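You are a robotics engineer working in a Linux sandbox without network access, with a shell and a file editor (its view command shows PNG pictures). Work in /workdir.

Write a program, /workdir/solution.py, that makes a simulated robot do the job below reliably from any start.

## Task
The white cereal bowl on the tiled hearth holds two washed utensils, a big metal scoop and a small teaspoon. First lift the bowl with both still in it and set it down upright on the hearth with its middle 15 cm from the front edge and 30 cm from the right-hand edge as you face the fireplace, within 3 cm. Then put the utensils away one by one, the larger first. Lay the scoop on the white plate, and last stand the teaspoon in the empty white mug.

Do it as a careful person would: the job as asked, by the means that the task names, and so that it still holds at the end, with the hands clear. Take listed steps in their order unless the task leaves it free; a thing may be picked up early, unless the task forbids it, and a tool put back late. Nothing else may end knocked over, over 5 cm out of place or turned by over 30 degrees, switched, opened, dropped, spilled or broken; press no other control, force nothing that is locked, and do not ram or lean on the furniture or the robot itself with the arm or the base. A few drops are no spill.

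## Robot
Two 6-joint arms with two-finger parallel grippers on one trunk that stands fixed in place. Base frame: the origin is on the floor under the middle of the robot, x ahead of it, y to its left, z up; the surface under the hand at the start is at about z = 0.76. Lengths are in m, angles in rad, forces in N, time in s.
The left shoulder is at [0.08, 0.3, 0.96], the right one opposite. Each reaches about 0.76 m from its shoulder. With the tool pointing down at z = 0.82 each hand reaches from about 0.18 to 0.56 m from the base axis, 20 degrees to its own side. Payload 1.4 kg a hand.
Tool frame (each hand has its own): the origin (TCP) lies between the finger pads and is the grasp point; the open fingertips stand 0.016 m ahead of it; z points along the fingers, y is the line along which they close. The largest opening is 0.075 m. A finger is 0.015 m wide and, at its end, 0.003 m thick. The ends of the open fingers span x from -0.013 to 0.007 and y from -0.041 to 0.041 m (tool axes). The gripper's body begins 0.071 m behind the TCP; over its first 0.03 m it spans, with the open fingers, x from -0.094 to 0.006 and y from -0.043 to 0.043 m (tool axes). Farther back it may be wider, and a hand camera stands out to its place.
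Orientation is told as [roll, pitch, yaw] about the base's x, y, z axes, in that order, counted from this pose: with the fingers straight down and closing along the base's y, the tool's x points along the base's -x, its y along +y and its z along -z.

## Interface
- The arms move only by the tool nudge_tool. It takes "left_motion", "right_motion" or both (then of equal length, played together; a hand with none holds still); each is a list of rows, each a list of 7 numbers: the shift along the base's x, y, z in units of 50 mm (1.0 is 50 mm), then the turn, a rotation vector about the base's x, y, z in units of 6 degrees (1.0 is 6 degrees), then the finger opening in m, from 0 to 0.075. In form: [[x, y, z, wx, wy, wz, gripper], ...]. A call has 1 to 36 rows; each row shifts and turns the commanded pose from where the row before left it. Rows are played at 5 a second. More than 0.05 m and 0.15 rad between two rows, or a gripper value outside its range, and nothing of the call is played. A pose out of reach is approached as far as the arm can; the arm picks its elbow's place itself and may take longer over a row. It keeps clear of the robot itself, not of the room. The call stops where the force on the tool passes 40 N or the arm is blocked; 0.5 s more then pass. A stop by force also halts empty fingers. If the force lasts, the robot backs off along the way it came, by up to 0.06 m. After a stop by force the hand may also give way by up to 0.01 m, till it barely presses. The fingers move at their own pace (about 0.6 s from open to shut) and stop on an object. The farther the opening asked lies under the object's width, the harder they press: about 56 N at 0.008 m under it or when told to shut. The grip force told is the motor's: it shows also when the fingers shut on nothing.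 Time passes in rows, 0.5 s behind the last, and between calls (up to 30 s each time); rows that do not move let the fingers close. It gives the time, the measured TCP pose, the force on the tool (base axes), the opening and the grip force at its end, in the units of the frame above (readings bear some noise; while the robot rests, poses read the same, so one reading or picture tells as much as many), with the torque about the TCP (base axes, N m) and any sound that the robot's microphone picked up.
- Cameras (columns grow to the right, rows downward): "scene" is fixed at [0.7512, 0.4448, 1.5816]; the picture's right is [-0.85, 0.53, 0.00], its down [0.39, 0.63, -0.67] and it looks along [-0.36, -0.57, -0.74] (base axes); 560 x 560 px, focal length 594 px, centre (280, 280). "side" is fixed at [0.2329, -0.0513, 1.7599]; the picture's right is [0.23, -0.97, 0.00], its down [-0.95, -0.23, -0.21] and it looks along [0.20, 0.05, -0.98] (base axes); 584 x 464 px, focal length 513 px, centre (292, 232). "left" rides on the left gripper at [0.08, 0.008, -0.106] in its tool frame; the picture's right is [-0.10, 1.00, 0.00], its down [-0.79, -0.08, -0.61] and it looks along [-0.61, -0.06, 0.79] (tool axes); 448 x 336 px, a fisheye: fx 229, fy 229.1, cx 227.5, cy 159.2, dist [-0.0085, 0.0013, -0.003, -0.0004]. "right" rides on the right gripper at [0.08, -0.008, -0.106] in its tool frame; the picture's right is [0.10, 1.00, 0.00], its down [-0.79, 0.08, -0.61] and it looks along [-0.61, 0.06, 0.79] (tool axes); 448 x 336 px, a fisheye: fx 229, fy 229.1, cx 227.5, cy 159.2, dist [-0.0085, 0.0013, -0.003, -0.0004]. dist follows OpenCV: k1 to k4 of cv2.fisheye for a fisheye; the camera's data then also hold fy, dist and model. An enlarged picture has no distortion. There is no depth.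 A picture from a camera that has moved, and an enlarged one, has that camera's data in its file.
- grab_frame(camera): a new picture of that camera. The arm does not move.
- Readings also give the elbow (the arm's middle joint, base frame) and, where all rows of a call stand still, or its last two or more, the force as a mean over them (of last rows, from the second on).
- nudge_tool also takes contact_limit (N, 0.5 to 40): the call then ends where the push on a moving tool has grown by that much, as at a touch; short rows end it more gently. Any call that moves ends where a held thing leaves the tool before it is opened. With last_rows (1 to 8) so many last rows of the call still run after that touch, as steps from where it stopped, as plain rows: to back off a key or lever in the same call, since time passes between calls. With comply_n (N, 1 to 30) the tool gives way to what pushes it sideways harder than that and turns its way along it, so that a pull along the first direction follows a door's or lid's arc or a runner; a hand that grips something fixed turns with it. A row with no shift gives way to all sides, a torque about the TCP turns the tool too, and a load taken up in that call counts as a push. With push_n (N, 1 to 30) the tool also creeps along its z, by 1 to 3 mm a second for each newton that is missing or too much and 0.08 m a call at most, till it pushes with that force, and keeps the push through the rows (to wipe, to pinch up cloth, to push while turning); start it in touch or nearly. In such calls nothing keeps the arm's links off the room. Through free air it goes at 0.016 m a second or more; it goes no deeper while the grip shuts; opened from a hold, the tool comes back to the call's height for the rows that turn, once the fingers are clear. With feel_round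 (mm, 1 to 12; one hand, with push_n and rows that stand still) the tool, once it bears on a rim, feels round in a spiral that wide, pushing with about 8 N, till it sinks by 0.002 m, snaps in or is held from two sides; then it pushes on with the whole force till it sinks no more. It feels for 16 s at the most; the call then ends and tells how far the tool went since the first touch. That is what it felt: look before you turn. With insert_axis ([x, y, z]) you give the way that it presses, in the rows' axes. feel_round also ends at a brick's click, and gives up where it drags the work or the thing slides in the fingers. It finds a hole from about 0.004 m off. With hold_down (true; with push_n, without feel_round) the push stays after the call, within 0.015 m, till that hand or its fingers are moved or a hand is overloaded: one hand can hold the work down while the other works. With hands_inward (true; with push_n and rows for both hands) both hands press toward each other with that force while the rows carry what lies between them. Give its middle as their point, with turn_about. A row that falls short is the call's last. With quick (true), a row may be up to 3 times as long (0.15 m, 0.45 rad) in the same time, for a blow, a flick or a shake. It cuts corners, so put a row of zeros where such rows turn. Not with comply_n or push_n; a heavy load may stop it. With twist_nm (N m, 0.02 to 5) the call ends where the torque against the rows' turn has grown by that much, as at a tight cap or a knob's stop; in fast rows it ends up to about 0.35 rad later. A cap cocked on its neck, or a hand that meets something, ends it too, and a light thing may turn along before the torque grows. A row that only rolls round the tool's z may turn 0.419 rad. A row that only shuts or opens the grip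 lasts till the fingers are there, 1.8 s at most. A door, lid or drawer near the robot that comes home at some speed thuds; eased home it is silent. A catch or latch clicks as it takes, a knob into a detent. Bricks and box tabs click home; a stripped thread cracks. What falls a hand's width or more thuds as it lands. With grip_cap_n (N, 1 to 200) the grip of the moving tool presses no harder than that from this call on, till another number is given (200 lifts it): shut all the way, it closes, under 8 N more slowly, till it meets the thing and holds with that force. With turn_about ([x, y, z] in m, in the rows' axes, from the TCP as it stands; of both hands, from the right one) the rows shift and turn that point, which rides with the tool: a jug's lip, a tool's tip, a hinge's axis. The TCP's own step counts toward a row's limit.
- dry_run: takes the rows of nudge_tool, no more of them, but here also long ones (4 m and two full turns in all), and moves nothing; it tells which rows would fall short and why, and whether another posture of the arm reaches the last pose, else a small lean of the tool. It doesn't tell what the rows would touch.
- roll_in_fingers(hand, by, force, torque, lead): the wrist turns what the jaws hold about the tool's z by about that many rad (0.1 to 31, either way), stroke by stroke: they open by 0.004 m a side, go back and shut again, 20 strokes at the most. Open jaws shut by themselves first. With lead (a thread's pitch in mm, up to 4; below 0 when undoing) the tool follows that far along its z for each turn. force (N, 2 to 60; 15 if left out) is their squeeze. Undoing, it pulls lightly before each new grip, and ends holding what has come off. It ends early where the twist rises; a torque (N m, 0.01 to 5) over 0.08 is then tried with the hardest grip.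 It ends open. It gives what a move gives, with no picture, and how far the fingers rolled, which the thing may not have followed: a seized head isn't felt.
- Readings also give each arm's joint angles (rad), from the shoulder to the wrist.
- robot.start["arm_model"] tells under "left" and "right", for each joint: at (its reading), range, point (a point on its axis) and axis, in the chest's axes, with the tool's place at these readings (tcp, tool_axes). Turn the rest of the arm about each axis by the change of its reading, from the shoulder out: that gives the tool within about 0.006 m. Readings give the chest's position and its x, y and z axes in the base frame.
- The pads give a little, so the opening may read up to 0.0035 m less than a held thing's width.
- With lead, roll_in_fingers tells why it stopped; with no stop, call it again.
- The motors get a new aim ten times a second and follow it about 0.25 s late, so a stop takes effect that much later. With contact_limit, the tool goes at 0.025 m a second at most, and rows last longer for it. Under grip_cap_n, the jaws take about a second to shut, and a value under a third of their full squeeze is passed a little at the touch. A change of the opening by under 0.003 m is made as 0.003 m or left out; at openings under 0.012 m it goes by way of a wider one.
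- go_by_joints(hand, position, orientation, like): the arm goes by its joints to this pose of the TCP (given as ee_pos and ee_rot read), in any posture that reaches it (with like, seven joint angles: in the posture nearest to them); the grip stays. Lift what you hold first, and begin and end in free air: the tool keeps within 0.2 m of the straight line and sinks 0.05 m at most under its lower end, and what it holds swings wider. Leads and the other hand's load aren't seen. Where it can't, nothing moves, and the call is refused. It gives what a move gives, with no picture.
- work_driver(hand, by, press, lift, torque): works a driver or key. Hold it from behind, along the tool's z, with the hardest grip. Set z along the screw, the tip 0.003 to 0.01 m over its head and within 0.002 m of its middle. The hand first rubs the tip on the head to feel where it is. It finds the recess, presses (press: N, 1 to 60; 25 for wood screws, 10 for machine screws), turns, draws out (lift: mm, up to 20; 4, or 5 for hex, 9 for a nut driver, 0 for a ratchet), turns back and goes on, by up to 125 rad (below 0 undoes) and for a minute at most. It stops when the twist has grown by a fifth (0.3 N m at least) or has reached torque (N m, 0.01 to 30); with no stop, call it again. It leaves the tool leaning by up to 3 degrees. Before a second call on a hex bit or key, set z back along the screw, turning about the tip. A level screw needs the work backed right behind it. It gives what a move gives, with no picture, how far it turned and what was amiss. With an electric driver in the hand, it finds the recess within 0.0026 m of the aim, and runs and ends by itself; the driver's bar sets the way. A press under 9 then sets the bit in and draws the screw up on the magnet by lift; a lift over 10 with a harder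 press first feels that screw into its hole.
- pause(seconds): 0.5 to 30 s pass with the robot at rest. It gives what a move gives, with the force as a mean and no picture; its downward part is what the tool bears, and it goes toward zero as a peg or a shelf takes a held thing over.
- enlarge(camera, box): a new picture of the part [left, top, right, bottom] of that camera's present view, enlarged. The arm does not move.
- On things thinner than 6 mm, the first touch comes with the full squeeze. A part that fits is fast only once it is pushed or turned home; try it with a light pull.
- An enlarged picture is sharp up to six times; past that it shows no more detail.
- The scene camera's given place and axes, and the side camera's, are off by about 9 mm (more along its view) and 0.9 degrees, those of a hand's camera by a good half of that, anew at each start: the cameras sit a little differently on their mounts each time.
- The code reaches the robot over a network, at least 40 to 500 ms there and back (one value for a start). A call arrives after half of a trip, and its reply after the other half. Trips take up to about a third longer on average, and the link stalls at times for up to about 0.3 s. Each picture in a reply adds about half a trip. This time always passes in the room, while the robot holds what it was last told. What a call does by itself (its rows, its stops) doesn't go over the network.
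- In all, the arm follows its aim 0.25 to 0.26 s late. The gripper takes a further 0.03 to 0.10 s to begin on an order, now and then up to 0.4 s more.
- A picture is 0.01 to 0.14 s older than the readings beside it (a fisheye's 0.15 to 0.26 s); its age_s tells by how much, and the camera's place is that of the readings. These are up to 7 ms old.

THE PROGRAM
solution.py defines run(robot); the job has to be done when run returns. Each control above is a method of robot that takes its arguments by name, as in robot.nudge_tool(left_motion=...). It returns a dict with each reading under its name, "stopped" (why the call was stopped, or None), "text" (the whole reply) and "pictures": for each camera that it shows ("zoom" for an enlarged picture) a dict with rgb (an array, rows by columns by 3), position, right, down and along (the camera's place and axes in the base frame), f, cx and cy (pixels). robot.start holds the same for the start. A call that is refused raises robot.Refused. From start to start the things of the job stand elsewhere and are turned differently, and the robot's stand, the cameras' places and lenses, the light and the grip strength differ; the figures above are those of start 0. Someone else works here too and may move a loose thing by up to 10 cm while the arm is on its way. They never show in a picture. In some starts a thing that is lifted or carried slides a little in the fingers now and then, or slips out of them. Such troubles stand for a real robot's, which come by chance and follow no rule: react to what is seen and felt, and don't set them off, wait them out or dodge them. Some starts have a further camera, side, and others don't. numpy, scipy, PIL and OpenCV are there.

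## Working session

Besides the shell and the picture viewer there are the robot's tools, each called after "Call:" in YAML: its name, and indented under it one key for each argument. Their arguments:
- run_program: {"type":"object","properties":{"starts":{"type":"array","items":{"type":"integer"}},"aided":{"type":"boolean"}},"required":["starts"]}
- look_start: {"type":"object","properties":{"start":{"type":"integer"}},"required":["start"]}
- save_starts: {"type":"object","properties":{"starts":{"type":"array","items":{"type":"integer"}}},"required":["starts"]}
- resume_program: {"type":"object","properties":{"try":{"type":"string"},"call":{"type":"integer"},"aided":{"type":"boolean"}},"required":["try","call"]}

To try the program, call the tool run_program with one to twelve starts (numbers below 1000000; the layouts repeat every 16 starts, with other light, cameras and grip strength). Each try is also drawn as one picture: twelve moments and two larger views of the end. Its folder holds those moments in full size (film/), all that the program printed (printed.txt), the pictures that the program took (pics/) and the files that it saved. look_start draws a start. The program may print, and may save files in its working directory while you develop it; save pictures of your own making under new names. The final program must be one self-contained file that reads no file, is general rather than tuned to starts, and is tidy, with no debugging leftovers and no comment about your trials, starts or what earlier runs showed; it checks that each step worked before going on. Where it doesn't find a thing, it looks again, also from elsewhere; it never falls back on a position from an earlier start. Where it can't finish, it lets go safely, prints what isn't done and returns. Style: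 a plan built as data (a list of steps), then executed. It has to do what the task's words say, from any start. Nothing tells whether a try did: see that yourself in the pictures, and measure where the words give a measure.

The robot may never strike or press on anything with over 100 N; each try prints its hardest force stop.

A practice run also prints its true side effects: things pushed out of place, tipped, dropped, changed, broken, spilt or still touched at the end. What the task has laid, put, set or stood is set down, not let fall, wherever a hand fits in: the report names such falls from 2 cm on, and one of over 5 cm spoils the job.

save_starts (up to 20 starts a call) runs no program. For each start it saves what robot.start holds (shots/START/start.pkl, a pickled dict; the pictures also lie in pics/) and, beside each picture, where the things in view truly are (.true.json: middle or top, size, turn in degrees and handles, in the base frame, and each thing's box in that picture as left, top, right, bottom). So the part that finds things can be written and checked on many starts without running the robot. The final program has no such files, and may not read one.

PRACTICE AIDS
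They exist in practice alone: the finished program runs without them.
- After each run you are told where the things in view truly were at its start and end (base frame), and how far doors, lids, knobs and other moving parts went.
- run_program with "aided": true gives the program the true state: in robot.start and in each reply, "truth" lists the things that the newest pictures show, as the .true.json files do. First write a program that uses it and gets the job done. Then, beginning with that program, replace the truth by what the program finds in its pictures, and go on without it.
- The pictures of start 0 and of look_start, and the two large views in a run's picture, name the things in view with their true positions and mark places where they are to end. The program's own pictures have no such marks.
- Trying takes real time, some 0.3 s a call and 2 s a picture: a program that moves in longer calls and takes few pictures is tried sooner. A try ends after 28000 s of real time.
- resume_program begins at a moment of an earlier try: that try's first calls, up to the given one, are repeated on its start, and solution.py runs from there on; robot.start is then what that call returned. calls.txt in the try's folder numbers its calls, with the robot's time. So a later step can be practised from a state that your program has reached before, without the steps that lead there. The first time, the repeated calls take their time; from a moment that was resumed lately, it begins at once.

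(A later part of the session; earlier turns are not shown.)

```bash
cd /workdir && cat src/f_arm.py src/m_job.py
```

```text
# ----------------------------------------------------------------------------- one arm

WIDE = 0.075
# How far the readings may be off: joint zeros, the arm's mount, the hand's mount, sag of the joints.
FLAW_SPREAD = np.array([0.02] * 6 + [0.015] * 3 + [0.012] * 3 + [0.008] * 3 + [0.01] * 3
                       + [0.003] * 3 + [0.01] * 3)
LINK_MASSES = np.array([0, 1.4, 1.0, 0.45, 0.4, 0.6])
STIFFNESS = np.array([90, 90, 90, 10, 10, 10])  # of the joints, N m / rad
WEIGHTS = {"bowl": (4.0, (0, 0, 0.03)), "scoop": (0.9, (-0.03, 0, 0)), "spoon": (0.2, (0, 0, 0))}  # N, and where
MOST_LEAD = np.repeat([0.018, 0.07], 3)
BRISK, EASY, STEADY, GENTLE = (0.04, 0.12), (0.025, 0.08), (0.014, 0.05), (0.006, 0.025)  # shift and turn per row


def line(start, end, count=12):
    """Poses from start to end, shifting and turning evenly."""
    return nudged(start, np.linspace(0, 1, count)[:, None] * step_between(start, end))


class Arm:
    """Keeps apart what an arm is told (aim), what it reads (read) and where its fingers truly are (tool)."""

    def __init__(self, robot, side):
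        self.robot, self.side = robot, side
        self.link = Linkage(robot.start["arm_model"][side], np.array(robot.start["chest position"]))
        self.note(robot.start)
        self.aim, self.opening = self.read, WIDE
        self.mount = inverse(self.read) @ View(robot.start["pictures"][side]).told
        self.fingers = np.eye(4)
        self.information, self.evidence = np.diag(FLAW_SPREAD ** -2.0), np.zeros(len(FLAW_SPREAD))
        self.flaws, self.leftover = np.zeros(len(FLAW_SPREAD)), np.zeros(6)
        self.load, self.bearing = {}, False

    def note(self, reply):
        self.read = read_pose(reply, self.side)
        self.width = reply[self.side + "_width"]

    def _effects(self, read):
        """How each of the arm's flaws moves the hand away from a read pose."""
        points, axes = self.link.hinges(self.link.joints(read)[0])
        tcp, rotation = read[..., None, :3, 3], np.swapaxes(read[..., :3, :3], -1, -2)
        by_joint = np.concatenate([np.cross(axes, tcp - points), axes], -1)
        palm = carry(read, np.array([[-0.044, 0, -0.09]]))
        middles = np.concatenate([(points[..., :3, :] + points[..., 1:4, :]) / 2, points[..., 4:, :], palm], -2)
        levers = middles[..., None, :, :] - points[..., :, None, :]
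        weights = -9.8 * np.triu(np.tile(LINK_MASSES, (6, 1)))[..., None] * UP
        torques = np.sum(np.cross(levers, weights).sum(-2) * axes, -1, keepdims=True)
        room, none = np.eye(3) + 0 * rotation, 0 * rotation
        parts = [(room, none), (np.cross(room, tcp - self.link.base), room), (rotation, none), (none, rotation)]
        rows = [by_joint] + [np.concatenate(part, -1) for part in parts] + [by_joint * torques]
        return np.swapaxes(np.concatenate(rows, -2), -1, -2)

    def _error(self, read):
        return self._effects(read) @ self.flaws + self.leftover

    @property
    def camera(self):
        return nudged(self.read, self._error(self.read)) @ self.mount

    @property
    def tool(self):
        return self.truly(self.read)

    def truly(self, read):
        """Where the fingers are at these readings."""
        return nudged(read, self._error(read)) @ self.fingers

    def doubt(self):
        """Spread of the camera's angle, as far as the flaws are still unknown."""
        effects = self._effects(self.read)
        return np.sqrt(np.trace((effects @ np.linalg.solve(self.information, effects.T))[3:, 3:]))

    def learn(self, camera, information):
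        """Take in where a picture showed the hand's camera to be."""
        seen, effects = step_between(self.read, camera @ inverse(self.mount)), self._effects(self.read)
        lever = np.eye(6)
        lever[:3, 3:] = np.cross(np.eye(3), self.read[:3, 3] - camera[:3, 3]).T
        blur = lever @ np.linalg.inv(information) @ lever.T
        whim = np.diag([0.001] * 3 + [0.004] * 3) ** 2 * (16 if self.load else 1)
        weight = np.linalg.inv(blur + whim)
        if not self.load:
            self.information += effects.T @ weight @ effects
            self.evidence += effects.T @ weight @ seen
            self.flaws = np.linalg.solve(self.information, self.evidence)
        self.leftover = whim @ weight @ (seen - effects @ self.flaws)

    def correct(self, camera):
        """Take the hand's camera to be here for now, without learning from it."""
        self.leftover = step_between(self.read, camera @ inverse(self.mount)) - self._effects(self.read) @ self.flaws

    def reading_for(self, tool):
        """What the arm reads when its fingers are at tool."""
        nominal = tool @ inverse(self.fingers)
        return nudged(nominal, -self._error(nudged(nominal, -self._error(nominal))))

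    def sag(self, read):
        """How far the weight of the load pulls the soft arm from its aim."""
        points, axes = self.link.hinges(self.link.joints(read)[0])
        torques = np.zeros(axes.shape[:-1])
        for name, held in self.load.items() if self.bearing else ():
            weight, middle = WEIGHTS[name]
            torques += np.sum(np.cross(carry(read @ held, np.array([middle])) - points, -weight * UP) * axes, -1)
        by_joint = np.concatenate([np.cross(axes, read[..., None, :3, 3] - points), axes], -1)
        return np.sum(by_joint * (torques / STIFFNESS)[..., None], -2)

    def margin(self, tool):
        """How far within the joints' limits a stack of poses lies."""
        margin = self.link.joints(tool)[1]
        near = (margin > -0.8) & (margin < 0.6)
        if near.any():
            margin[near] = self.link.joints(nudged(tool[near] @ inverse(self.fingers),
                                                   -self._error(tool[near])))[1]
        return margin

    def balls(self, tool, opening):
        """Balls (x, y, z, radius) that cover the hand, the wrist and the forearm."""
        hand = hand_balls(opening)
        points, _ = self.link.hinges(self.link.joints(tool)[0])
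        limbs = np.einsum("bk,...kj->...bj", LIMB_BALLS[:, :6], points)
        middles = np.concatenate([carry(tool, hand[:, :3]), limbs], -2)
        radii = np.broadcast_to(np.r_[hand[:, 3], LIMB_BALLS[:, 6]], middles.shape[:-1])
        return np.concatenate([middles, radii[..., None]], -1)

    def play(self, aims, **options):
        """Send the arm through these aims, one to a row. Returns why it stopped early, or None."""
        for first in range(0, len(aims), 36):
            batch = np.concatenate([self.aim[None], aims[first:first + 36]])
            steps = step_between(batch[:-1], batch[1:]) / np.repeat([0.05, 6 * DEG], 3)
            rows = np.c_[steps, np.full(len(steps), self.opening)].tolist()
            reply = self.robot.nudge_tool(**{self.side + "_motion": rows}, **options)
            self.note(reply)
            self.aim = self.read if reply["stopped"] else batch[-1]
            if reply["stopped"]:
                return reply["stopped"]
        return None

    def follow(self, path, pace, keep_lead=False, **options):
        """Move the fingers along a path that begins about where they are, easing in and out.

        The aim runs ahead of the soft arm; keep_lead keeps that lead, for a move that goes on the same way.
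        """
        reads = self.reading_for(path)
        aims = nudged(reads, -self.sag(reads))
        lead = (step_between(self.read, self.aim) + self.sag(self.read)) * keep_lead
        lead = np.clip(lead, -MOST_LEAD, MOST_LEAD)
        fade = np.linspace(1, 0, len(aims))[:, None]
        aims = nudged(aims, fade * step_between(aims[0], self.aim) + (1 - fade) * lead)
        steps = step_between(aims[:-1], aims[1:])
        effort = np.maximum(*(np.linalg.norm(steps[:, k:k + 3], axis=1) / pace[k // 3] for k in (0, 3))) + 1e-9
        rows = np.arange(1, int(effort.sum()) + 5)
        speed = np.minimum(np.minimum(rows, rows[::-1]) / 4, 1)
        stops = np.interp(np.cumsum(speed) / speed.sum() * effort.sum(), np.r_[0, np.cumsum(effort)],
                          np.arange(len(aims)))
        whole = np.minimum(stops.astype(int), len(steps) - 1)
        return self.play(nudged(aims[whole], steps[whole] * (stops - whole)[:, None]), **options)

    def miss(self, tool):
        """Distance from a pose; a turn counts by what it moves 0.1 m away."""
        step = step_between(self.tool, tool)
        return max(np.linalg.norm(step[:3]), 0.1 * np.linalg.norm(step[3:]))

    def reach(self, tool, pace=GENTLE, within=0.0015, **options):
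        """Go straight to a pose, making up on the way for what the arm trails."""
        way = line(self.tool, tool)
        short = np.clip(1 - 0.015 / max(self.miss(tool), 1e-6), 0, 1)
        stop = self.follow(line(way[0], way[int(short * 11)]), pace, **options) if short > 0.3 else None
        for _ in range(3):
            if stop or self.miss(tool) < within:
                break
            stop = self.follow(line(self.tool, tool), GENTLE, keep_lead=True, **options)
        return stop

    def set_fingers(self, *openings):
        """Go through these openings, one to a row, with the arm at rest."""
        self.opening = openings[-1]
        rows = [[0.0] * 6 + [float(opening)] for opening in openings + openings[-1:] * 2]
        self.note(self.robot.nudge_tool(**{self.side + "_motion": rows}))

# ----------------------------------------------------------------------------- handling

class Worker(Watcher):
    """Runs errands: takes a thing, carries it and sets it down, looking before and after each move."""

    def __init__(self, robot):
        super().__init__(robot)
        self.bowl_carried, self.bowl_turns = False, 0

    def choose(self, errand):
        """The best way to run an errand, or None. The bowl is turned so that its utensils can be reached later."""
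        arms = self.arms.values()
        if errand is not BOWL:
            return min(all_ways(arms, self.room, errand), key=lambda way: way.cost, default=None)
        best = None
        for way in all_ways(arms, self.room, BOWL, (bowl_at_goal(self.room)[0], outlook(arms, self.room)), each=True)[:10]:
            if best and way.cost + 0.2 > best.cost:
                break
            start = self.room.things["bowl"] @ way.grasp
            ends = shifted(np.array([start, way.place @ way.grasp]), BOWL.rise * UP)
            way.cost += self.route(way.arm, *ends, self.load_of(BOWL, start))[1]
            best = min(best or way, way, key=lambda way: way.cost)
        return best

    def load_of(self, errand, tool):
        things = self.room.things
        riders = [name for name in errand.riders if name in things and self.room.within(name, errand.thing)]
        return {name: inverse(tool) @ things[name] for name in [errand.thing] + riders}

    def look_close(self, arm, middle):
        """Pictures of a place from the fixed cameras and from the hand, which is set right by them."""
        hand = self.sight.view(arm.side)
        if not hand.placed:
            camera = place_on_things(hand, self.room.having(**dict.fromkeys(arm.load)).things)
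            if camera is not None:
                hand.pose = camera
                arm.correct(camera)
        return self.sight.close_ups(middle, 0.15) + [hand]

    def take(self, errand, way):
        """Go to the thing, see that it is still there, close the fingers on it and lift it."""
        arm, name = way.arm, errand.thing
        planned = self.room.things[name] @ way.grasp
        arm.opening = errand.opening
        self.travel(arm, backed_off(planned, STANDOFF))
        views, bowl = self.look_close(arm, self.room.middle(name)), self.room.middle("bowl")
        if name == "bowl" or self.room.within(name, "bowl"):
            if self.locate_crockery("bowl", views) is False or np.linalg.norm(self.room.middle("bowl") - bowl) > 0.012:
                raise Trouble("the bowl is no longer where it was")
        if name in UTENSILS:
            sighting = self.sight_utensil(name, views, self.room.middle(name), 0.03)
            if not self.believe(name, sighting) and sighting.seen > 0.4:
                raise Trouble(f"the {LABELS[name]} is no longer where it was")
            way = next(iter(all_ways([arm], self.room, errand, near=planned)), None)
        if way is None or apart(planned, self.room.things[name] @ way.grasp) > 0.06:
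            raise Trouble(f"the {LABELS[name]} lies otherwise than it seemed to")
        grasp = self.room.things[name] @ way.grasp
        grasp = shifted(grasp, -0.002 * UP * (grasp[2, 3] < LEVEL + 0.02))  # let the tips touch the tiles
        stop = arm.reach(backed_off(grasp, STANDOFF - 0.02), within=0.004) or arm.reach(grasp, within=0.002)
        if stop or arm.miss(grasp) > 0.012:
            raise Trouble(stop or f"the fingers don't get to the {LABELS[name]}")
        arm.set_fingers(*np.arange(0.028, -0.001, -0.004).clip(0))
        if arm.width < errand.thinnest:
            raise Trouble(f"the fingers missed the {LABELS[name]}")
        arm.load, arm.bearing = self.load_of(errand, arm.tool), True
        start = arm.tool
        arm.follow(line(start, start), GENTLE)
        for share in (0.4, 1):
            arm.follow(line(arm.tool, shifted(start, share * errand.rise * UP)), GENTLE, keep_lead=share == 1)
        return way

    def check_load(self, arm, errand):
        """See that the thing is still held, and how; returns the pictures taken for that."""
        name = errand.thing
        before = self.room.middle(name)
        self.room = self.room.having(**{name: arm.tool @ held for name, held in arm.load.items()})
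        lost, views = arm.width < errand.thinnest, []
        if not lost:
            views = self.look_close(arm, self.room.middle(name))
            self.room = self.room.having(**{name: arm.tool @ held for name, held in arm.load.items()})
            sighting = find_held(name, views, self.room.things, arm.tool, arm.load[name])
            if sighting.beats(*CONVINCING[name]):
                self.room = after_errand(self.room, replace(errand, riders=tuple(arm.load)), sighting.at)
                arm.load = {name: inverse(arm.tool) @ self.room.things[name] for name in arm.load}
            elif name == "spoon":
                lying = find_lying(name, views + self.sight.close_ups(before, 0.15), self.room.having(spoon=None).things, before, 0.08)
                lost = lying.score > sighting.score + 0.15 and self.believe(name, lying)
        if lost:
            self.drop_load(arm, name)
            raise Trouble(f"the {LABELS[name]} is out of the fingers")
        return views

    def drop_load(self, arm, name):
        """The hand is empty: reckon that the thing lies under it, till it is seen again."""
        at = self.room.things[name]
        at = pose(turn(np.arctan2(at[1, 0], at[0, 0]) * UP), at[:3, 3]) if name == "bowl" else at
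        self.room = after_errand(self.room, replace(BOWL, thing=name, riders=tuple(arm.load)), rested(at, name, self.room.things))
        arm.load, arm.bearing = {}, False

    def bring(self, errand, arm, wished):
        """Carry what the hand holds to the errand's place, if may be with the tool as wished, and set it down."""
        name = errand.thing
        for _ in range(5):
            views = self.check_load(arm, errand) + self.sight.overview()
            for other in self.room.things.keys() - {name, *UTENSILS}:
                if self.locate_crockery(other, views) is False and other in CROCKERY:
                    raise Trouble(f"the {other} is no longer where it was")
            grasp = inverse(arm.load[name])
            places, costs = errand.places(self.room.having(**dict.fromkeys(arm.load)))
            costs = costs + (0 if wished is None else (60 if name == "bowl" else 25) * apart(wished, places @ grasp))
            ways = best_ways(arm, self.room, replace(errand, riders=tuple(arm.load), roomy=0.0), grasp[None], 0, places, costs)
            if not ways:
                raise Trouble(f"the {LABELS[name]} can't be put down as it is held")
            wished = ways[0].place @ grasp
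            above = shifted(wished, errand.descent * UP)
            if arm.miss(above) < 0.03:
                return self.set_down(errand, arm, wished)
            self.travel(arm, above)
        raise Trouble(f"the {LABELS[name]} doesn't get to its place")

    def set_down(self, errand, arm, tool):
        """Lower the load till it rests, hand its weight over, let go and draw back."""
        stop = arm.reach(shifted(tool, 0.85 * errand.descent * UP), within=0.004)
        stop = stop or arm.reach(shifted(tool, 0.002 * UP), within=0.003)
        if arm.width < errand.thinnest or arm.miss(tool) > 0.018:
            raise Trouble(stop or f"the {LABELS[errand.thing]} doesn't get down")
        arm.bearing = False
        arm.follow(line(arm.tool, tool), GENTLE)
        self.let_go(errand, arm)

    def let_go(self, errand, arm):
        if arm.load:
            self.room = self.room.having(**{name: arm.tool @ held for name, held in arm.load.items()})
            if errand.thing == "bowl":
                self.drop_load(arm, "bowl")
        arm.load, arm.bearing = {}, False
        arm.set_fingers(*np.minimum(arm.width + np.array([0.004, 0.008, 1]), errand.opening))
        arm.follow(line(arm.tool, backed_off(arm.tool, STANDOFF)), STEADY)

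    def unburden(self, errand, arm):
        """After trouble, put down whatever the hand still holds, and draw back."""
        try:
            if arm.load:
                arm.reach(shifted(arm.tool, 0.02 * UP), within=0.01)
                return self.bring(errand.aside(), arm, None)
        except Trouble:
            if arm.load:
                held = arm.load[errand.thing]
                arm.bearing = False
                arm.follow(line(arm.tool, rested(arm.tool @ held, errand.thing, self.room.things) @ inverse(held)), GENTLE)
        self.let_go(errand, arm)

    def run_errand(self, errand):
        """Run an errand. Where no grasp suits both ends, first turn the bowl or put the thing somewhere handier."""
        in_bowl = errand.thing in UTENSILS and self.room.within(errand.thing, "bowl")
        way = self.choose(errand)
        if way is None and in_bowl and self.bowl_turns < 2:
            self.bowl_turns += 1
            errand, way = BOWL, self.choose(BOWL)
        if way is None:
            errand = errand.aside()
            way = self.choose(errand)
        if way is None:
            raise Trouble(f"neither hand can take the {LABELS[errand.thing]}")
        try:
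            way = self.take(errand, way)
            self.bring(errand, way.arm, way.place @ way.grasp)
            self.bowl_carried |= errand is BOWL
        except Trouble:
            self.unburden(errand, way.arm)
            raise
        finally:
            self.park(way.arm)

    def holds(self, name, support):
        return self.room.within(name, support) if name in self.room.things else support == "bowl"

    def bowl_is_placed(self):
        off = carry(inverse(self.room.hearth), self.room.middle("bowl")[None])[0] - GOAL
        return self.bowl_carried and np.hypot(*off[:2]) < 0.02


# ----------------------------------------------------------------------------- the plan

@dataclass
class Step:
    words: str
    errand: Errand
    is_done: Callable


PLAN = [
    Step("have the teaspoon in the bowl", replace(SPOON, places=spoon_in_bowl, descent=0.05),
         lambda worker: worker.bowl_carried or worker.holds("spoon", "bowl")),
    Step("have the scoop in the bowl", replace(SCOOP, places=scoop_in_bowl),
         lambda worker: worker.bowl_carried or worker.holds("scoop", "bowl")),
    Step("set the bowl down at its place", BOWL, Worker.bowl_is_placed),
    Step("lay the scoop on the plate", SCOOP, lambda worker: worker.holds("scoop", "plate")),
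    Step("stand the teaspoon in the mug", SPOON, lambda worker: worker.holds("spoon", "mug")),
]
MOST_ROUNDS = 12


def run(robot):
    """Look, do the first step that isn't done, and so on till all are."""
    worker, left = Worker(robot), PLAN
    for rounds in range(MOST_ROUNDS + 1):
        try:
            if worker.room.hearth is None:
                worker.survey()
            worker.take_stock()
            left = [step for step in PLAN if not step.is_done(worker)]
            if not left or rounds == MOST_ROUNDS:
                break
            worker.run_errand(left[0].errand)
        except Trouble as trouble:
            print(f"Trouble: {trouble}.")
    print("Not done: " + "; ".join(step.words for step in left) + "." if left else "All done.")
```

```bash
cd /workdir && cat src/l_watch.py src/i_sight.py src/k_hearth.py src/g_room.py
```

```text
# ----------------------------------------------------------------------------- keeping track of things

# Poses of the left hand (place, azimuth, lean, roll); the right hand's are their mirror images.
RAISED = (0.42, 0.3, 0.98), 0, 0.12, 0
SURVEY = [((0.58, 0.28, 1.05), 0, 0.6, 1.8), ((0.56, 0.1, 1.05), -0.4, 0.65, -1.8)]
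PARKED = (0.28, 0.55, 0.98), 0.9, 0.3, 0
LABELS = {"bowl": "bowl", "plate": "plate", "mug": "mug", "scoop": "scoop", "spoon": "teaspoon"}
# The least score and agreement of a sighting that can be believed.
CONVINCING = {"bowl": (0.07, 0.36), "plate": (0.1, 0.45), "mug": (0.12, 0.45), "glass": (0.1, 0.25),
              "scoop": (0.17, 0.48), "spoon": (0.14, 0.55)}


class Trouble(Exception):
    """Something is not as a step needs it."""


def hand_pose(arm, place, azimuth, lean, roll):
    sign = 1 if arm.side == "left" else -1
    return tool_pose(np.multiply(place, [1, sign, 1]), sign * azimuth, lean, sign * roll)


class Watcher:
    """Finds the hearth and the things on it, and keeps the room up to date."""

    def __init__(self, robot):
        self.robot = robot
        self.arms = {side: Arm(robot, side) for side in ("left", "right")}
        self.sight, self.room = Sight(robot, self.arms), Room()

    def route(self, arm, start, end, load):
        other = next(other for other in self.arms.values() if other is not arm)
        finder = level_route if "bowl" in load else free_route
        return finder(arm, self.room.having(**dict.fromkeys(load)), start, end, load, other.balls(other.tool, WIDE))

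    def travel(self, arm, tool):
        path, cost = self.route(arm, arm.tool, tool, arm.load)
        if cost >= BARRED:
            raise Trouble("there is no clear way for the arm")
        stop = arm.follow(path, STEADY if "bowl" in arm.load else EASY if arm.load else BRISK)
        if stop and not arm.load:
            raise Trouble(stop)

    def park(self, arm):
        """Take an empty hand out of the way; if it is hemmed in, straight up first."""
        home = hand_pose(arm, *PARKED)
        for _ in range(4):
            try:
                if arm.miss(home) > 0.04:
                    self.travel(arm, home)
                return
            except Trouble:
                arm.follow(line(arm.tool, shifted(arm.tool, 0.04 * UP)), STEADY)

    def peer(self, point, turns=0):
        """A picture of a point from a hand's camera close over it, in a list; turns picks another side."""
        azimuth, lean, roll, far = combinations(SPINS[7:18], np.arange(0, 1, 0.2), np.arange(-6, 7) * 0.3, [0.22, 0.3]).T
        axes = tool_pose(np.zeros(3), azimuth, lean, roll)
        options = []
        for arm in self.arms.values():
            cameras = axes @ arm.mount
            rays = cameras[:, :3, :3] @ unit([0, -0.33, 1])
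            tools = shifted(axes, point - far[:, None] * rays - cameras[:, :3, 3])
            costs = 2 * rays[:, 2] + 0.1 * np.abs(roll) + far + 0.8 * bool(turns) * rays @ heading(2.1 * turns)
            costs += BARRED * ((arm.margin(tools) < 0.15) | (self.room.arm_gaps(arm, tools, WIDE) < 0.04))
            options.append((costs.min(), tools[costs.argmin()], arm))
        cost, tool, arm = min(options, key=lambda option: option[0])
        if cost > BARRED / 2:
            return []
        arm.opening = WIDE
        self.travel(arm, tool)
        view = self.sight.view(arm.side)
        self.park(arm)
        return [view]

    def believe(self, name, sighting):
        convincing = sighting.beats(*CONVINCING[name])
        if convincing:
            self.room = self.room.having(**{name: sighting.at})
        return convincing

    def survey(self):
        """Look over the hearth with every camera: for its corner, the crockery and whatever else is there."""
        views = []
        self.sight.anchor(self.robot.start["pictures"])
        for arm in self.arms.values():
            arm.opening = WIDE
            if arm.tool[2, 3] < RAISED[0][2] - 0.03:
                arm.follow(line(arm.tool, shifted(arm.tool, (0, 0, 0.06))), BRISK)
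            self.travel(arm, hand_pose(arm, *RAISED))
            if not self.sight.fixed and not self.sight.anchor(self.sight.fresh_pictures()):
                raise Trouble("no fixed camera shows the hearth's tiles")
            own = [self.sight.view(arm.side)]
            for spot in SURVEY:
                self.travel(arm, hand_pose(arm, *spot))
                own.append(self.sight.view(arm.side))
            arm.fingers = finger_shift(own, arm.mount, arm.width)
            views += [self.sight.mask(view) for view in own if view.placed]
            self.park(arm)
        views += self.sight.overview()
        for name in CROCKERY + ("glass",):
            for spot in [None, (0.5, 0.3), (0.65, 0), (0.5, -0.3)][:4 if name in CROCKERY else 1]:
                views += self.peer(np.r_[spot, LEVEL + 0.1]) if spot else []
                sighting = find_standing(name, views, self.room.things, (0.55, 0), 0.65)
                if sighting.score > 2 * CONVINCING[name][0]:
                    self.room = self.room.having(**{name: sighting.at})
                    break
            if name in CROCKERY and name not in self.room.things:
                raise Trouble(f"the {name} is not to be seen")
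        self.locate_utensil("scoop", self.sight.close_ups(self.room.middle("bowl"), 0.15), self.room.middle("bowl"), 0.06)
        for turns in range(3):
            hearth, plainness = find_hearth(views, self.sight.tiles)
            self.room.clutter = find_clutter(views, self.room.things, self.sight.tiles, hearth)
            if plainness.min() > 1.0:
                self.room.hearth = hearth
                return
            views += self.peer(carry(hearth, np.array([[0.12, 0.05 + 0.05 * turns, 0.05]]))[0], turns)
        raise Trouble("the hearth's edges are not plain to see")

    def locate_crockery(self, name, views):
        """Bring a standing thing's place up to date. True if it was found, None if its place is hidden."""
        things = self.room.things
        sighting = find_standing(name, views, things, things[name][:3, 3], 0.01)
        if sighting.agrees > 0.6 and self.believe(name, sighting):
            return True
        farther = find_standing(name, views, things, things[name][:3, 3], 0.22)
        if farther.score > sighting.score + 0.05 and self.believe(name, farther):
            move = farther.at[:3, 3] - things[name][:3, 3]
            riders = [rider for rider in UTENSILS if rider in things and name in CROCKERY
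                      and self.room.having(**{name: things[name]}).within(rider, name)]
            self.room = self.room.having(**{rider: shifted(things[rider], move) for rider in riders})
            return True
        return self.believe(name, sighting) or (None if sighting.seen < 0.25 else False)

    def sight_utensil(self, name, views, middle, radius):
        things = self.room.things
        sightings = [find_lying(name, views, things, middle, radius)]
        if name == "spoon" and np.linalg.norm((things["mug"][:3, 3] - middle)[:2]) < radius + 0.04:
            sightings.append(find_in_mug(views, things))
        return max(sightings, key=lambda sighting: sighting.score)

    def locate_utensil(self, name, views, middle, radius):
        return bool(views) and self.believe(name, self.sight_utensil(name, views, middle, radius))

    def search(self, name, overview):
        """Look for a utensil that isn't plain to see where it was: round about, then from a hand."""
        last = self.room.middle(name if name in self.room.things else "bowl")
        spots = [last] + [self.room.things[other][:3, 3] for other in ("bowl", "mug", "plate")]
        for turns, spot in enumerate(spots):
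            views = self.peer(spot, turns)
            if self.locate_utensil(name, views + self.sight.close_ups(spot, 0.15), spot, 0.06):
                return
            if turns == 0 or np.linalg.norm(spot - last) > 0.12:
                hint = self.sight_utensil(name, views + (self.sight.close_ups(spot, 0.32) or overview), spot, 0.25)
                spot = carry(hint.at, SHAPES[name].middle[None])[0]
                if self.locate_utensil(name, self.peer(spot) + self.sight.close_ups(spot, 0.15), spot, 0.04):
                    return
        raise Trouble(f"the {LABELS[name]} is not to be seen")

    def take_stock(self):
        """With the hands parked, see where everything is now."""
        overview = self.sight.overview()
        if "glass" in self.room.things:
            self.locate_crockery("glass", overview)
        for name in CROCKERY:
            if not any(self.locate_crockery(name, overview + (self.peer(self.room.middle(name), turns) if turns >= 0 else []))
                       for turns in range(-1, 3)):
                raise Trouble(f"the {name} is not to be seen")
        seen_at, views = np.zeros(3), []
        for name in UTENSILS:
            middle = self.room.middle(name if name in self.room.things else "bowl")
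            if np.linalg.norm(middle - seen_at) > 0.06:
                seen_at, views = middle, self.sight.close_ups(middle, 0.15)
            if not self.locate_utensil(name, views, middle, 0.05):
                if name == "spoon" and self.room.within("scoop", "bowl"):
                    continue  # it can hide under the scoop
                self.search(name, overview)

# ----------------------------------------------------------------------------- cameras on the tiles

def same_tiles(tiles, other):
    """The frame on the joints of tiles that lies nearest to other."""
    relative = inverse(tiles) @ other
    quarters = np.round(np.arctan2(relative[1, 0], relative[0, 0]) / (np.pi / 2))
    return tiles @ pose(turn(quarters * np.pi / 2 * UP), np.round(relative[:3, 3] / TILE) * TILE)


class Sight:
    """Takes pictures and finds each camera's true pose from the joints between the tiles."""

    def __init__(self, robot, arms):
        self.robot, self.arms = robot, arms
        self.fixed, self.tiles, self.latest = {}, None, {}

    def anchor(self, pictures):
        """Lay out the tiles where the fixed cameras, on the mean, see them. False if none of them does."""
        found = {}
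        for name in pictures.keys() - self.arms.keys():
            view = View(pictures[name])
            tiles = guess_tiles(view, np.array([0.55, 0, LEVEL]))
            at, count, _ = fit_to_tiles(view, tiles, view.told, (0.02, 0.03))
            if count > 50:
                found[name] = tiles, at
        if not found:
            return False
        first = found[min(found)][0]
        self.tiles = nudged(first, np.mean([step_between(first, same_tiles(t, first)) for t, _ in found.values()], 0))
        self.fixed = {name: same_tiles(self.tiles, t) @ inverse(t) @ at for name, (t, at) in sorted(found.items())}
        return True

    def fresh_pictures(self):
        names = self.robot.start["pictures"].keys() - self.arms.keys()
        return {name: self.robot.grab_frame(camera=name)["pictures"][name] for name in names}

    def _place_hand(self, view, arm):
        """Find a hand's camera on the tiles and teach the arm; where that fails, go by the arm."""
        expected, doubt = arm.camera, arm.doubt()
        spread = (0.004 + 0.25 * doubt, 0.012 + doubt + 0.01 * bool(arm.load))
        starts = [expected]
        if doubt > 0.012:
            pivot = carry(expected, 0.13 * UP[None])[0]
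            starts += list(search_tiles(view, self.tiles, expected, pivot, min(2.5 * doubt, 8.4 * DEG)))
        fits = [fit_to_tiles(view, self.tiles, start, spread) for start in starts]
        fits = [fit for fit in fits if fit[1] >= (30 if doubt > 0.012 else 20)
                and np.all(np.abs(step_between(expected, fit[0])) < 3 * np.repeat(spread, 3))]
        view.placed = bool(fits)
        if fits:
            at, _, information = max(fits, key=lambda fit: fit[1])
            arm.learn(at, information)
        view.pose = at if fits else arm.camera

    def mask(self, view):
        """Mark what the arms hide; for a hand's camera, its own hand is where that picture was taken."""
        balls = []
        for side, arm in self.arms.items():
            if side == view.camera:
                own = arm.balls(view.pose @ inverse(arm.mount) @ arm.fingers, arm.width) + [0, 0, 0, 0.001]
                balls.append(own[np.linalg.norm(own[:, :3] - view.place, axis=1) > own[:, 3] + 0.03])
            else:
                balls.append(arm.balls(arm.tool, arm.width) + [0, 0, 0, 0.004])
        offsets, radii = np.concatenate(balls)[:, :3] - view.place, np.concatenate(balls)[:, 3]
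        cosines = np.sqrt(np.maximum(1 - radii ** 2 / np.sum(offsets ** 2, 1), 0))
        rays = view.rays(np.stack(np.meshgrid(*(np.arange(0, n, 4.0) + 1.5 for n in view.size)), -1))
        covered = (rays @ unit(offsets).T > cosines).any(-1)
        view.hidden = cv2.resize(covered.astype(np.float32), None, fx=4, fy=4)[:view.size[1], :view.size[0]]
        view.tiles = self.tiles
        return view

    def view(self, camera, picture=None):
        view = View(picture or self.robot.grab_frame(camera=camera)["pictures"][camera], camera)
        if camera in self.fixed:
            view.pose, self.latest[camera] = self.fixed[camera], view
        else:
            self._place_hand(view, self.arms[camera])
        return self.mask(view)

    def overview(self):
        return [self.view(camera) for camera in self.fixed]

    def close_ups(self, middle, radius):
        """Sharper pictures of a ball-shaped part of the room, from the fixed cameras that have it in view."""
        views = []
        for camera, whole in self.latest.items():
            pixel = whole.pixels(middle)
            if whole.inside(pixel, -10):
                half = np.clip(radius * whole.detail(middle), whole.size[0] / 12, whole.size.min() / 2 - 1)
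                pixel = np.clip(pixel, half, whole.size - half)
                box = [int(value) for value in np.r_[pixel - half, pixel + half]]
                view = View(self.robot.enlarge(camera=camera, box=box)["pictures"]["zoom"], camera)
                view.pose = whole.pose @ inverse(whole.told) @ view.told
                views.append(self.mask(view))
        return views

# ----------------------------------------------------------------------------- the hearth's edges and what else stands on it

def joints_end(views, axes):
    """Where along x the joints that run that way begin, and how plainly the views show that."""
    cell = 0.003
    places = np.arange(-1.4, 1.4, cell)
    points = carry(axes, combinations(places, np.arange(-10, 11) * TILE, 0).reshape(len(places), -1, 3))
    aside = 1.3 * GROUT * axes[:3, 1]
    present, absent = np.zeros((2,) + points.shape[:2])
    for view in views:
        pixels = [view.pixels(points + k * aside) for k in (-1, 0, 1)]
        good = view.free(pixels[0]) & view.free(pixels[2]) & (np.linalg.norm(pixels[2] - pixels[0], axis=-1) > 3.5)
        before, middle, after = (lookup(view.red, part) for part in pixels)
        grout = np.clip((np.minimum(before, after) - middle - 0.04) / 0.08, 0, 1)
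        present, absent = present + good * grout, absent + good * (1 - grout)
    balance = np.tanh(2 * present / (1 + 0.15 * absent)) - 0.45 * np.tanh(2 * (present + absent))
    running = np.cumsum(balance, 0) * cell
    balance = balance[:, np.max(running - np.minimum.accumulate(running), 0) > 0.08].sum(1)
    start = np.argmin(np.cumsum(balance))
    span = int(0.05 / cell)
    return places[start] + cell / 2, min(np.sum(balance[start:start + span]), -np.sum(balance[:start][-span:])) / span


def find_hearth(views, tiles):
    """A frame on the hearth's front right corner (x inward, y to the left), and how plain the edges are."""
    axes = tiles @ pose(turn(np.arange(4)[:, None] * np.pi / 2 * UP), (0, 0, 0))
    places, plainness = np.array([joints_end(views, frame) for frame in axes]).T
    front = np.argmax(plainness * (inverse(axes)[:, 0, 3] < places))
    both = [front, (front + 1) % 4]
    return axes[front] @ pose(np.eye(3), np.r_[places[both], 0]), plainness[both]


def find_clutter(views, things, tiles, hearth):
    """Distances, on the room's raster, to whatever else stands on the hearth: all that no view sees through."""
    axes = [np.arange(low, high + 1e-6, Room.CELL) for low, high in zip(Room.LOW, Room.HIGH)]
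    cells = np.stack(np.meshgrid(*axes, indexing="ij"), -1)
    points = cells[:, :, 2:15]
    clear, blocked = np.zeros((2,) + points.shape[:-1])
    for view in views:
        pixels = view.pixels(points)
        behind = onto_level(view.place, unit(points - view.place), LEVEL)
        known = depth_at(view, cv2.erode(depths(view, things), np.ones((3, 3), np.uint8)), pixels) < 5
        good = view.free(pixels) & ~known & np.all(carry(inverse(hearth), behind)[..., :2] > 0.01, -1)
        on_joint = np.abs(wrapped(carry(inverse(tiles), behind)[..., :2], TILE)).min(-1) < GROUT
        red, light = lookup(view.red, pixels), lookup(view.rgb, pixels)[..., 1]
        tile = (red > TILE_RED) & (red < 1.0)
        clear += good & tile
        blocked += good & ~tile & ~on_joint & (light > 23)
    taken = clear <= blocked // 5
    for name, at in things.items():
        taken &= SHAPES[name].distance(at, points) > 0.012
    for level in range(1, taken.shape[2]):
        under = taken[..., level - 1]
        taken[..., level] &= ndimage.binary_dilation(under) if level % 2 else under
    taken &= ndimage.maximum_filter(blocked, (1, 1, 3)) >= 2
    solid = np.zeros(cells.shape[:-1], bool)
    solid[:, :, 2:15] = ndimage.binary_opening(taken, np.ones((2, 2, 3), bool))
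    solid[0, 0, 0] = True
    solid = np.maximum.accumulate(solid[..., ::-1], -1)[..., ::-1]
    return np.float32(ndimage.distance_transform_edt(~solid) * Room.CELL - 0.006)

# ----------------------------------------------------------------------------- room to move

LEVEL = 0.76
TRUNK = np.array([(-0.15, -0.42, 0), (0.12, 0.42, 0.88)])
SAFE = 0.03  # distance to keep on the way
BARRED = 20  # the cost of what must not be done


class Room:
    """What is known to stand on the hearth: the job's things, and whatever else as a table of distances."""

    LOW, HIGH, CELL = np.array([0.0, -0.8, LEVEL]), np.array([1.15, 0.8, LEVEL + 0.4]), 0.01

    def __init__(self):
        self.things, self.hearth = {}, None
        self.clutter = np.ones((2, 2, 2), np.float32)

    def having(self, **things):
        """The same room with things elsewhere, or gone (None)."""
        other = copy.copy(self)
        other.things = {name: at for name, at in {**self.things, **things}.items() if at is not None}
        return other

    def middle(self, name):
        return carry(self.things[name], SHAPES[name].middle[None])[0]

    def within(self, name, support):
        """Whether a utensil's middle is well inside the rim of a piece of crockery."""
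        offset = self.middle(name) - self.things[support][:3, 3]
        return np.hypot(*offset[:2]) < {"bowl": 0.065, "plate": 0.055, "mug": 0.036}[support] and offset[2] > 0.012

    def gaps(self, balls, spare=None, floor=True):
        """Free distance round each ball; spare holds balls of the other arm."""
        points = balls[..., :3]
        gaps = np.linalg.norm(points - np.clip(points, *TRUNK), axis=-1)
        if floor:
            gaps = np.minimum(gaps, points[..., 2] - LEVEL)
        gaps = np.minimum(gaps, table_values(self.clutter, (points - self.LOW) / self.CELL))
        for name, at in self.things.items():
            gaps = np.minimum(gaps, SHAPES[name].distance(at, points))
        if spare is not None:
            gaps = np.minimum(gaps, cKDTree(spare[:, :3]).query(points, distance_upper_bound=0.2)[0] - 0.07)
        return gaps - balls[..., 3]

    def arm_gaps(self, arm, tools, opening, spare=None):
        """Free distance round the arm at these poses; the fingertips may come closer than the rest."""
        balls = arm.balls(tools, opening)
        tips = np.linalg.norm(balls[..., :3] - tools[..., None, :3, 3], axis=-1) < opening / 2 + 0.015
        return (self.gaps(balls, spare) + 0.005 * tips)[..., :-len(UPPER_ARM_BALLS)].min(-1)

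    def load_gaps(self, tools, load, floor=True):
        """Free distance round the things that a hand carries (name: pose in the tool frame)."""
        gaps = np.ones(tools.shape[:-2])
        for name, held in load.items():
            balls = SHAPES[name].balls
            middles = carry(tools @ held, balls[:, :3])
            cover = np.concatenate([middles, 0 * middles[..., :1] + balls[:, 3:]], -1)
            gaps = np.minimum(gaps, self.gaps(cover, floor=floor).min(-1))
        return gaps


def ground(points, things, wider=0.0):
    """Height of what lies under these points: hearth, plate or bowl, the last two so much wider."""
    height = np.full(points.shape[:-1], LEVEL)
    for name, profile in (("plate", PLATE_PROFILE), ("bowl", BOWL_PROFILE)):
        if name in things:
            radius, top = np.array(profile).T
            local = (points - things[name][:3, 3]) @ things[name][:3, :3]
            out = np.hypot(local[..., 0], local[..., 1])
            above = np.interp(out, radius, top + 0.002) - local[..., 2]
            height = np.where(out < radius[-1] + wider, np.maximum(height, points[..., 2] + above), height)
    return height


def path_risks(paths, gaps):
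    """How badly paths keep their distance, wherever their ends allow it; BARRED or more if they come too close."""
    steps = np.linalg.norm(np.diff(paths[..., :3, 3], axis=1), axis=-1)
    run = np.concatenate([0 * steps[:, :1], np.cumsum(steps, 1)], 1)
    wanted = np.minimum(gaps[:, :1] + 0.15 * run, gaps[:, -1:] + 0.15 * (run[:, -1:] - run))
    lack = np.maximum(np.minimum(wanted, SAFE) - gaps, 0).max(1)
    return 60 * lack + 3000 * lack ** 2 + BARRED * (np.minimum(wanted - 0.006, SAFE / 2) > gaps).any(1)


def free_route(arm, room, start, end, load, spare):
    """A path on which the joints run evenly from start to end, with a detour if need be; and its cost."""
    first, last = arm.link.joints(arm.reading_for(np.array([start, end])))[0]
    low = np.minimum.reduce([arm.link.low + 0.08, first, last])
    high = np.maximum.reduce([arm.link.high - 0.08, first, last])
    share = np.linspace(0, 1, 31)[:, None]
    rng = np.random.default_rng(0)
    best = None, np.inf
    for size in (0.25, 0.5, 0.9, 0.5, 0.9):
        detours = size * rng.normal(size=(60, 2, 1, 6)) * rng.uniform(0, 1, (60, 1, 1, 1)) * [0.5, 1, 1, 1, 1, 0.7]
        detours[:12] = 0
        detours[:12, 0, 0, 1] = -size * np.linspace(0, 1.5, 12)
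        joints = np.clip(first + share * (last - first) + detours[:, 0] * np.sin(np.pi * share) ** 0.8
                         + 0.4 * detours[:, 1] * np.sin(2 * np.pi * share), low, high)
        reads = arm.link.tool(joints)
        paths = arm.truly(reads)
        gaps = np.minimum(room.arm_gaps(arm, paths, arm.opening, spare), room.load_gaps(paths, load))
        astray = np.abs(arm.link.joints(reads)[0] - joints).max((1, 2)) > 0.05
        astray |= joints[..., 2].min(1) < min(LEAST_BEND, first[2], last[2]) - 0.05
        costs = path_risks(paths, gaps) + np.linalg.norm(detours, axis=(1, 3))[:, 0] + BARRED * astray
        best = min(best, (paths[costs.argmin()], costs.min()), key=lambda pair: pair[1])
        if best[1] < 2 * size:
            break
    return best


def level_route(arm, room, start, end, load, spare):
    """A path that keeps the bowl level, as low and straight as the room allows; and its cost."""
    middle = pose(np.eye(3), load["bowl"][:3, 3])
    share = np.linspace(0, 1, 31)[:, None]
    travel = np.clip((share - 0.07) / 0.86, 0, 1)
    once, twice, axes = np.sin(np.pi * travel), np.sin(2 * np.pi * travel), np.eye(6)
    bends = np.array([np.clip(np.minimum(share, 1 - share) / 0.2, 0, 1) * axes[2], once * axes[0], once * axes[1],
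                      once * axes[5], twice * axes[0], twice * axes[1]])
    whole = step_between(start @ middle, end @ middle)

    def paths_for(detours, way):
        steps = travel * way + np.tensordot(np.c_[np.abs(detours[:, 0]), detours[:, 1:]], bends, 1)
        return nudged(start @ middle, steps) @ inverse(middle)

    def costs_of(detours, way):
        paths = paths_for(detours, way)
        margins = arm.margin(paths)
        short = min(0.05, margins[0, 0] - 0.03, margins[0, -1] - 0.03) - margins.min(1)
        short = np.maximum(short, np.abs(np.diff(arm.link.joints(paths)[0], axis=1)).max((1, 2)) - 0.5)
        costs, ok = 2 * BARRED + short, short < 0
        if ok.any():
            gaps = np.minimum(room.arm_gaps(arm, paths[ok], 0.01, spare), room.load_gaps(paths[ok], load, floor=False))
            costs[ok] = path_risks(paths[ok], gaps)
        return costs + np.abs(detours) @ [15, 1.5, 1.5, 0.3, 2, 2]

    rough = combinations([0, 0.04, 0.08], [-0.12, -0.06, 0, 0.06], [-0.1, -0.05, 0, 0.05, 0.1], [-0.6, 0, 0.6], 0, 0)
    best = None, np.inf
    for way in [whole, whole - 2 * np.pi * np.sign(whole[5]) * axes[5]][:1 + (abs(whole[5]) > 2.2)]:
        detour, top = climb(lambda detours: -costs_of(detours, way), rough[costs_of(rough, way).argmin()],
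                            [0.015, 0.02, 0.02, 0.25, 0.015, 0.015], rounds=3, crowd=48)
        best = min(best, (paths_for(detour[None], way)[0], -top), key=lambda pair: pair[1])
    return best
```

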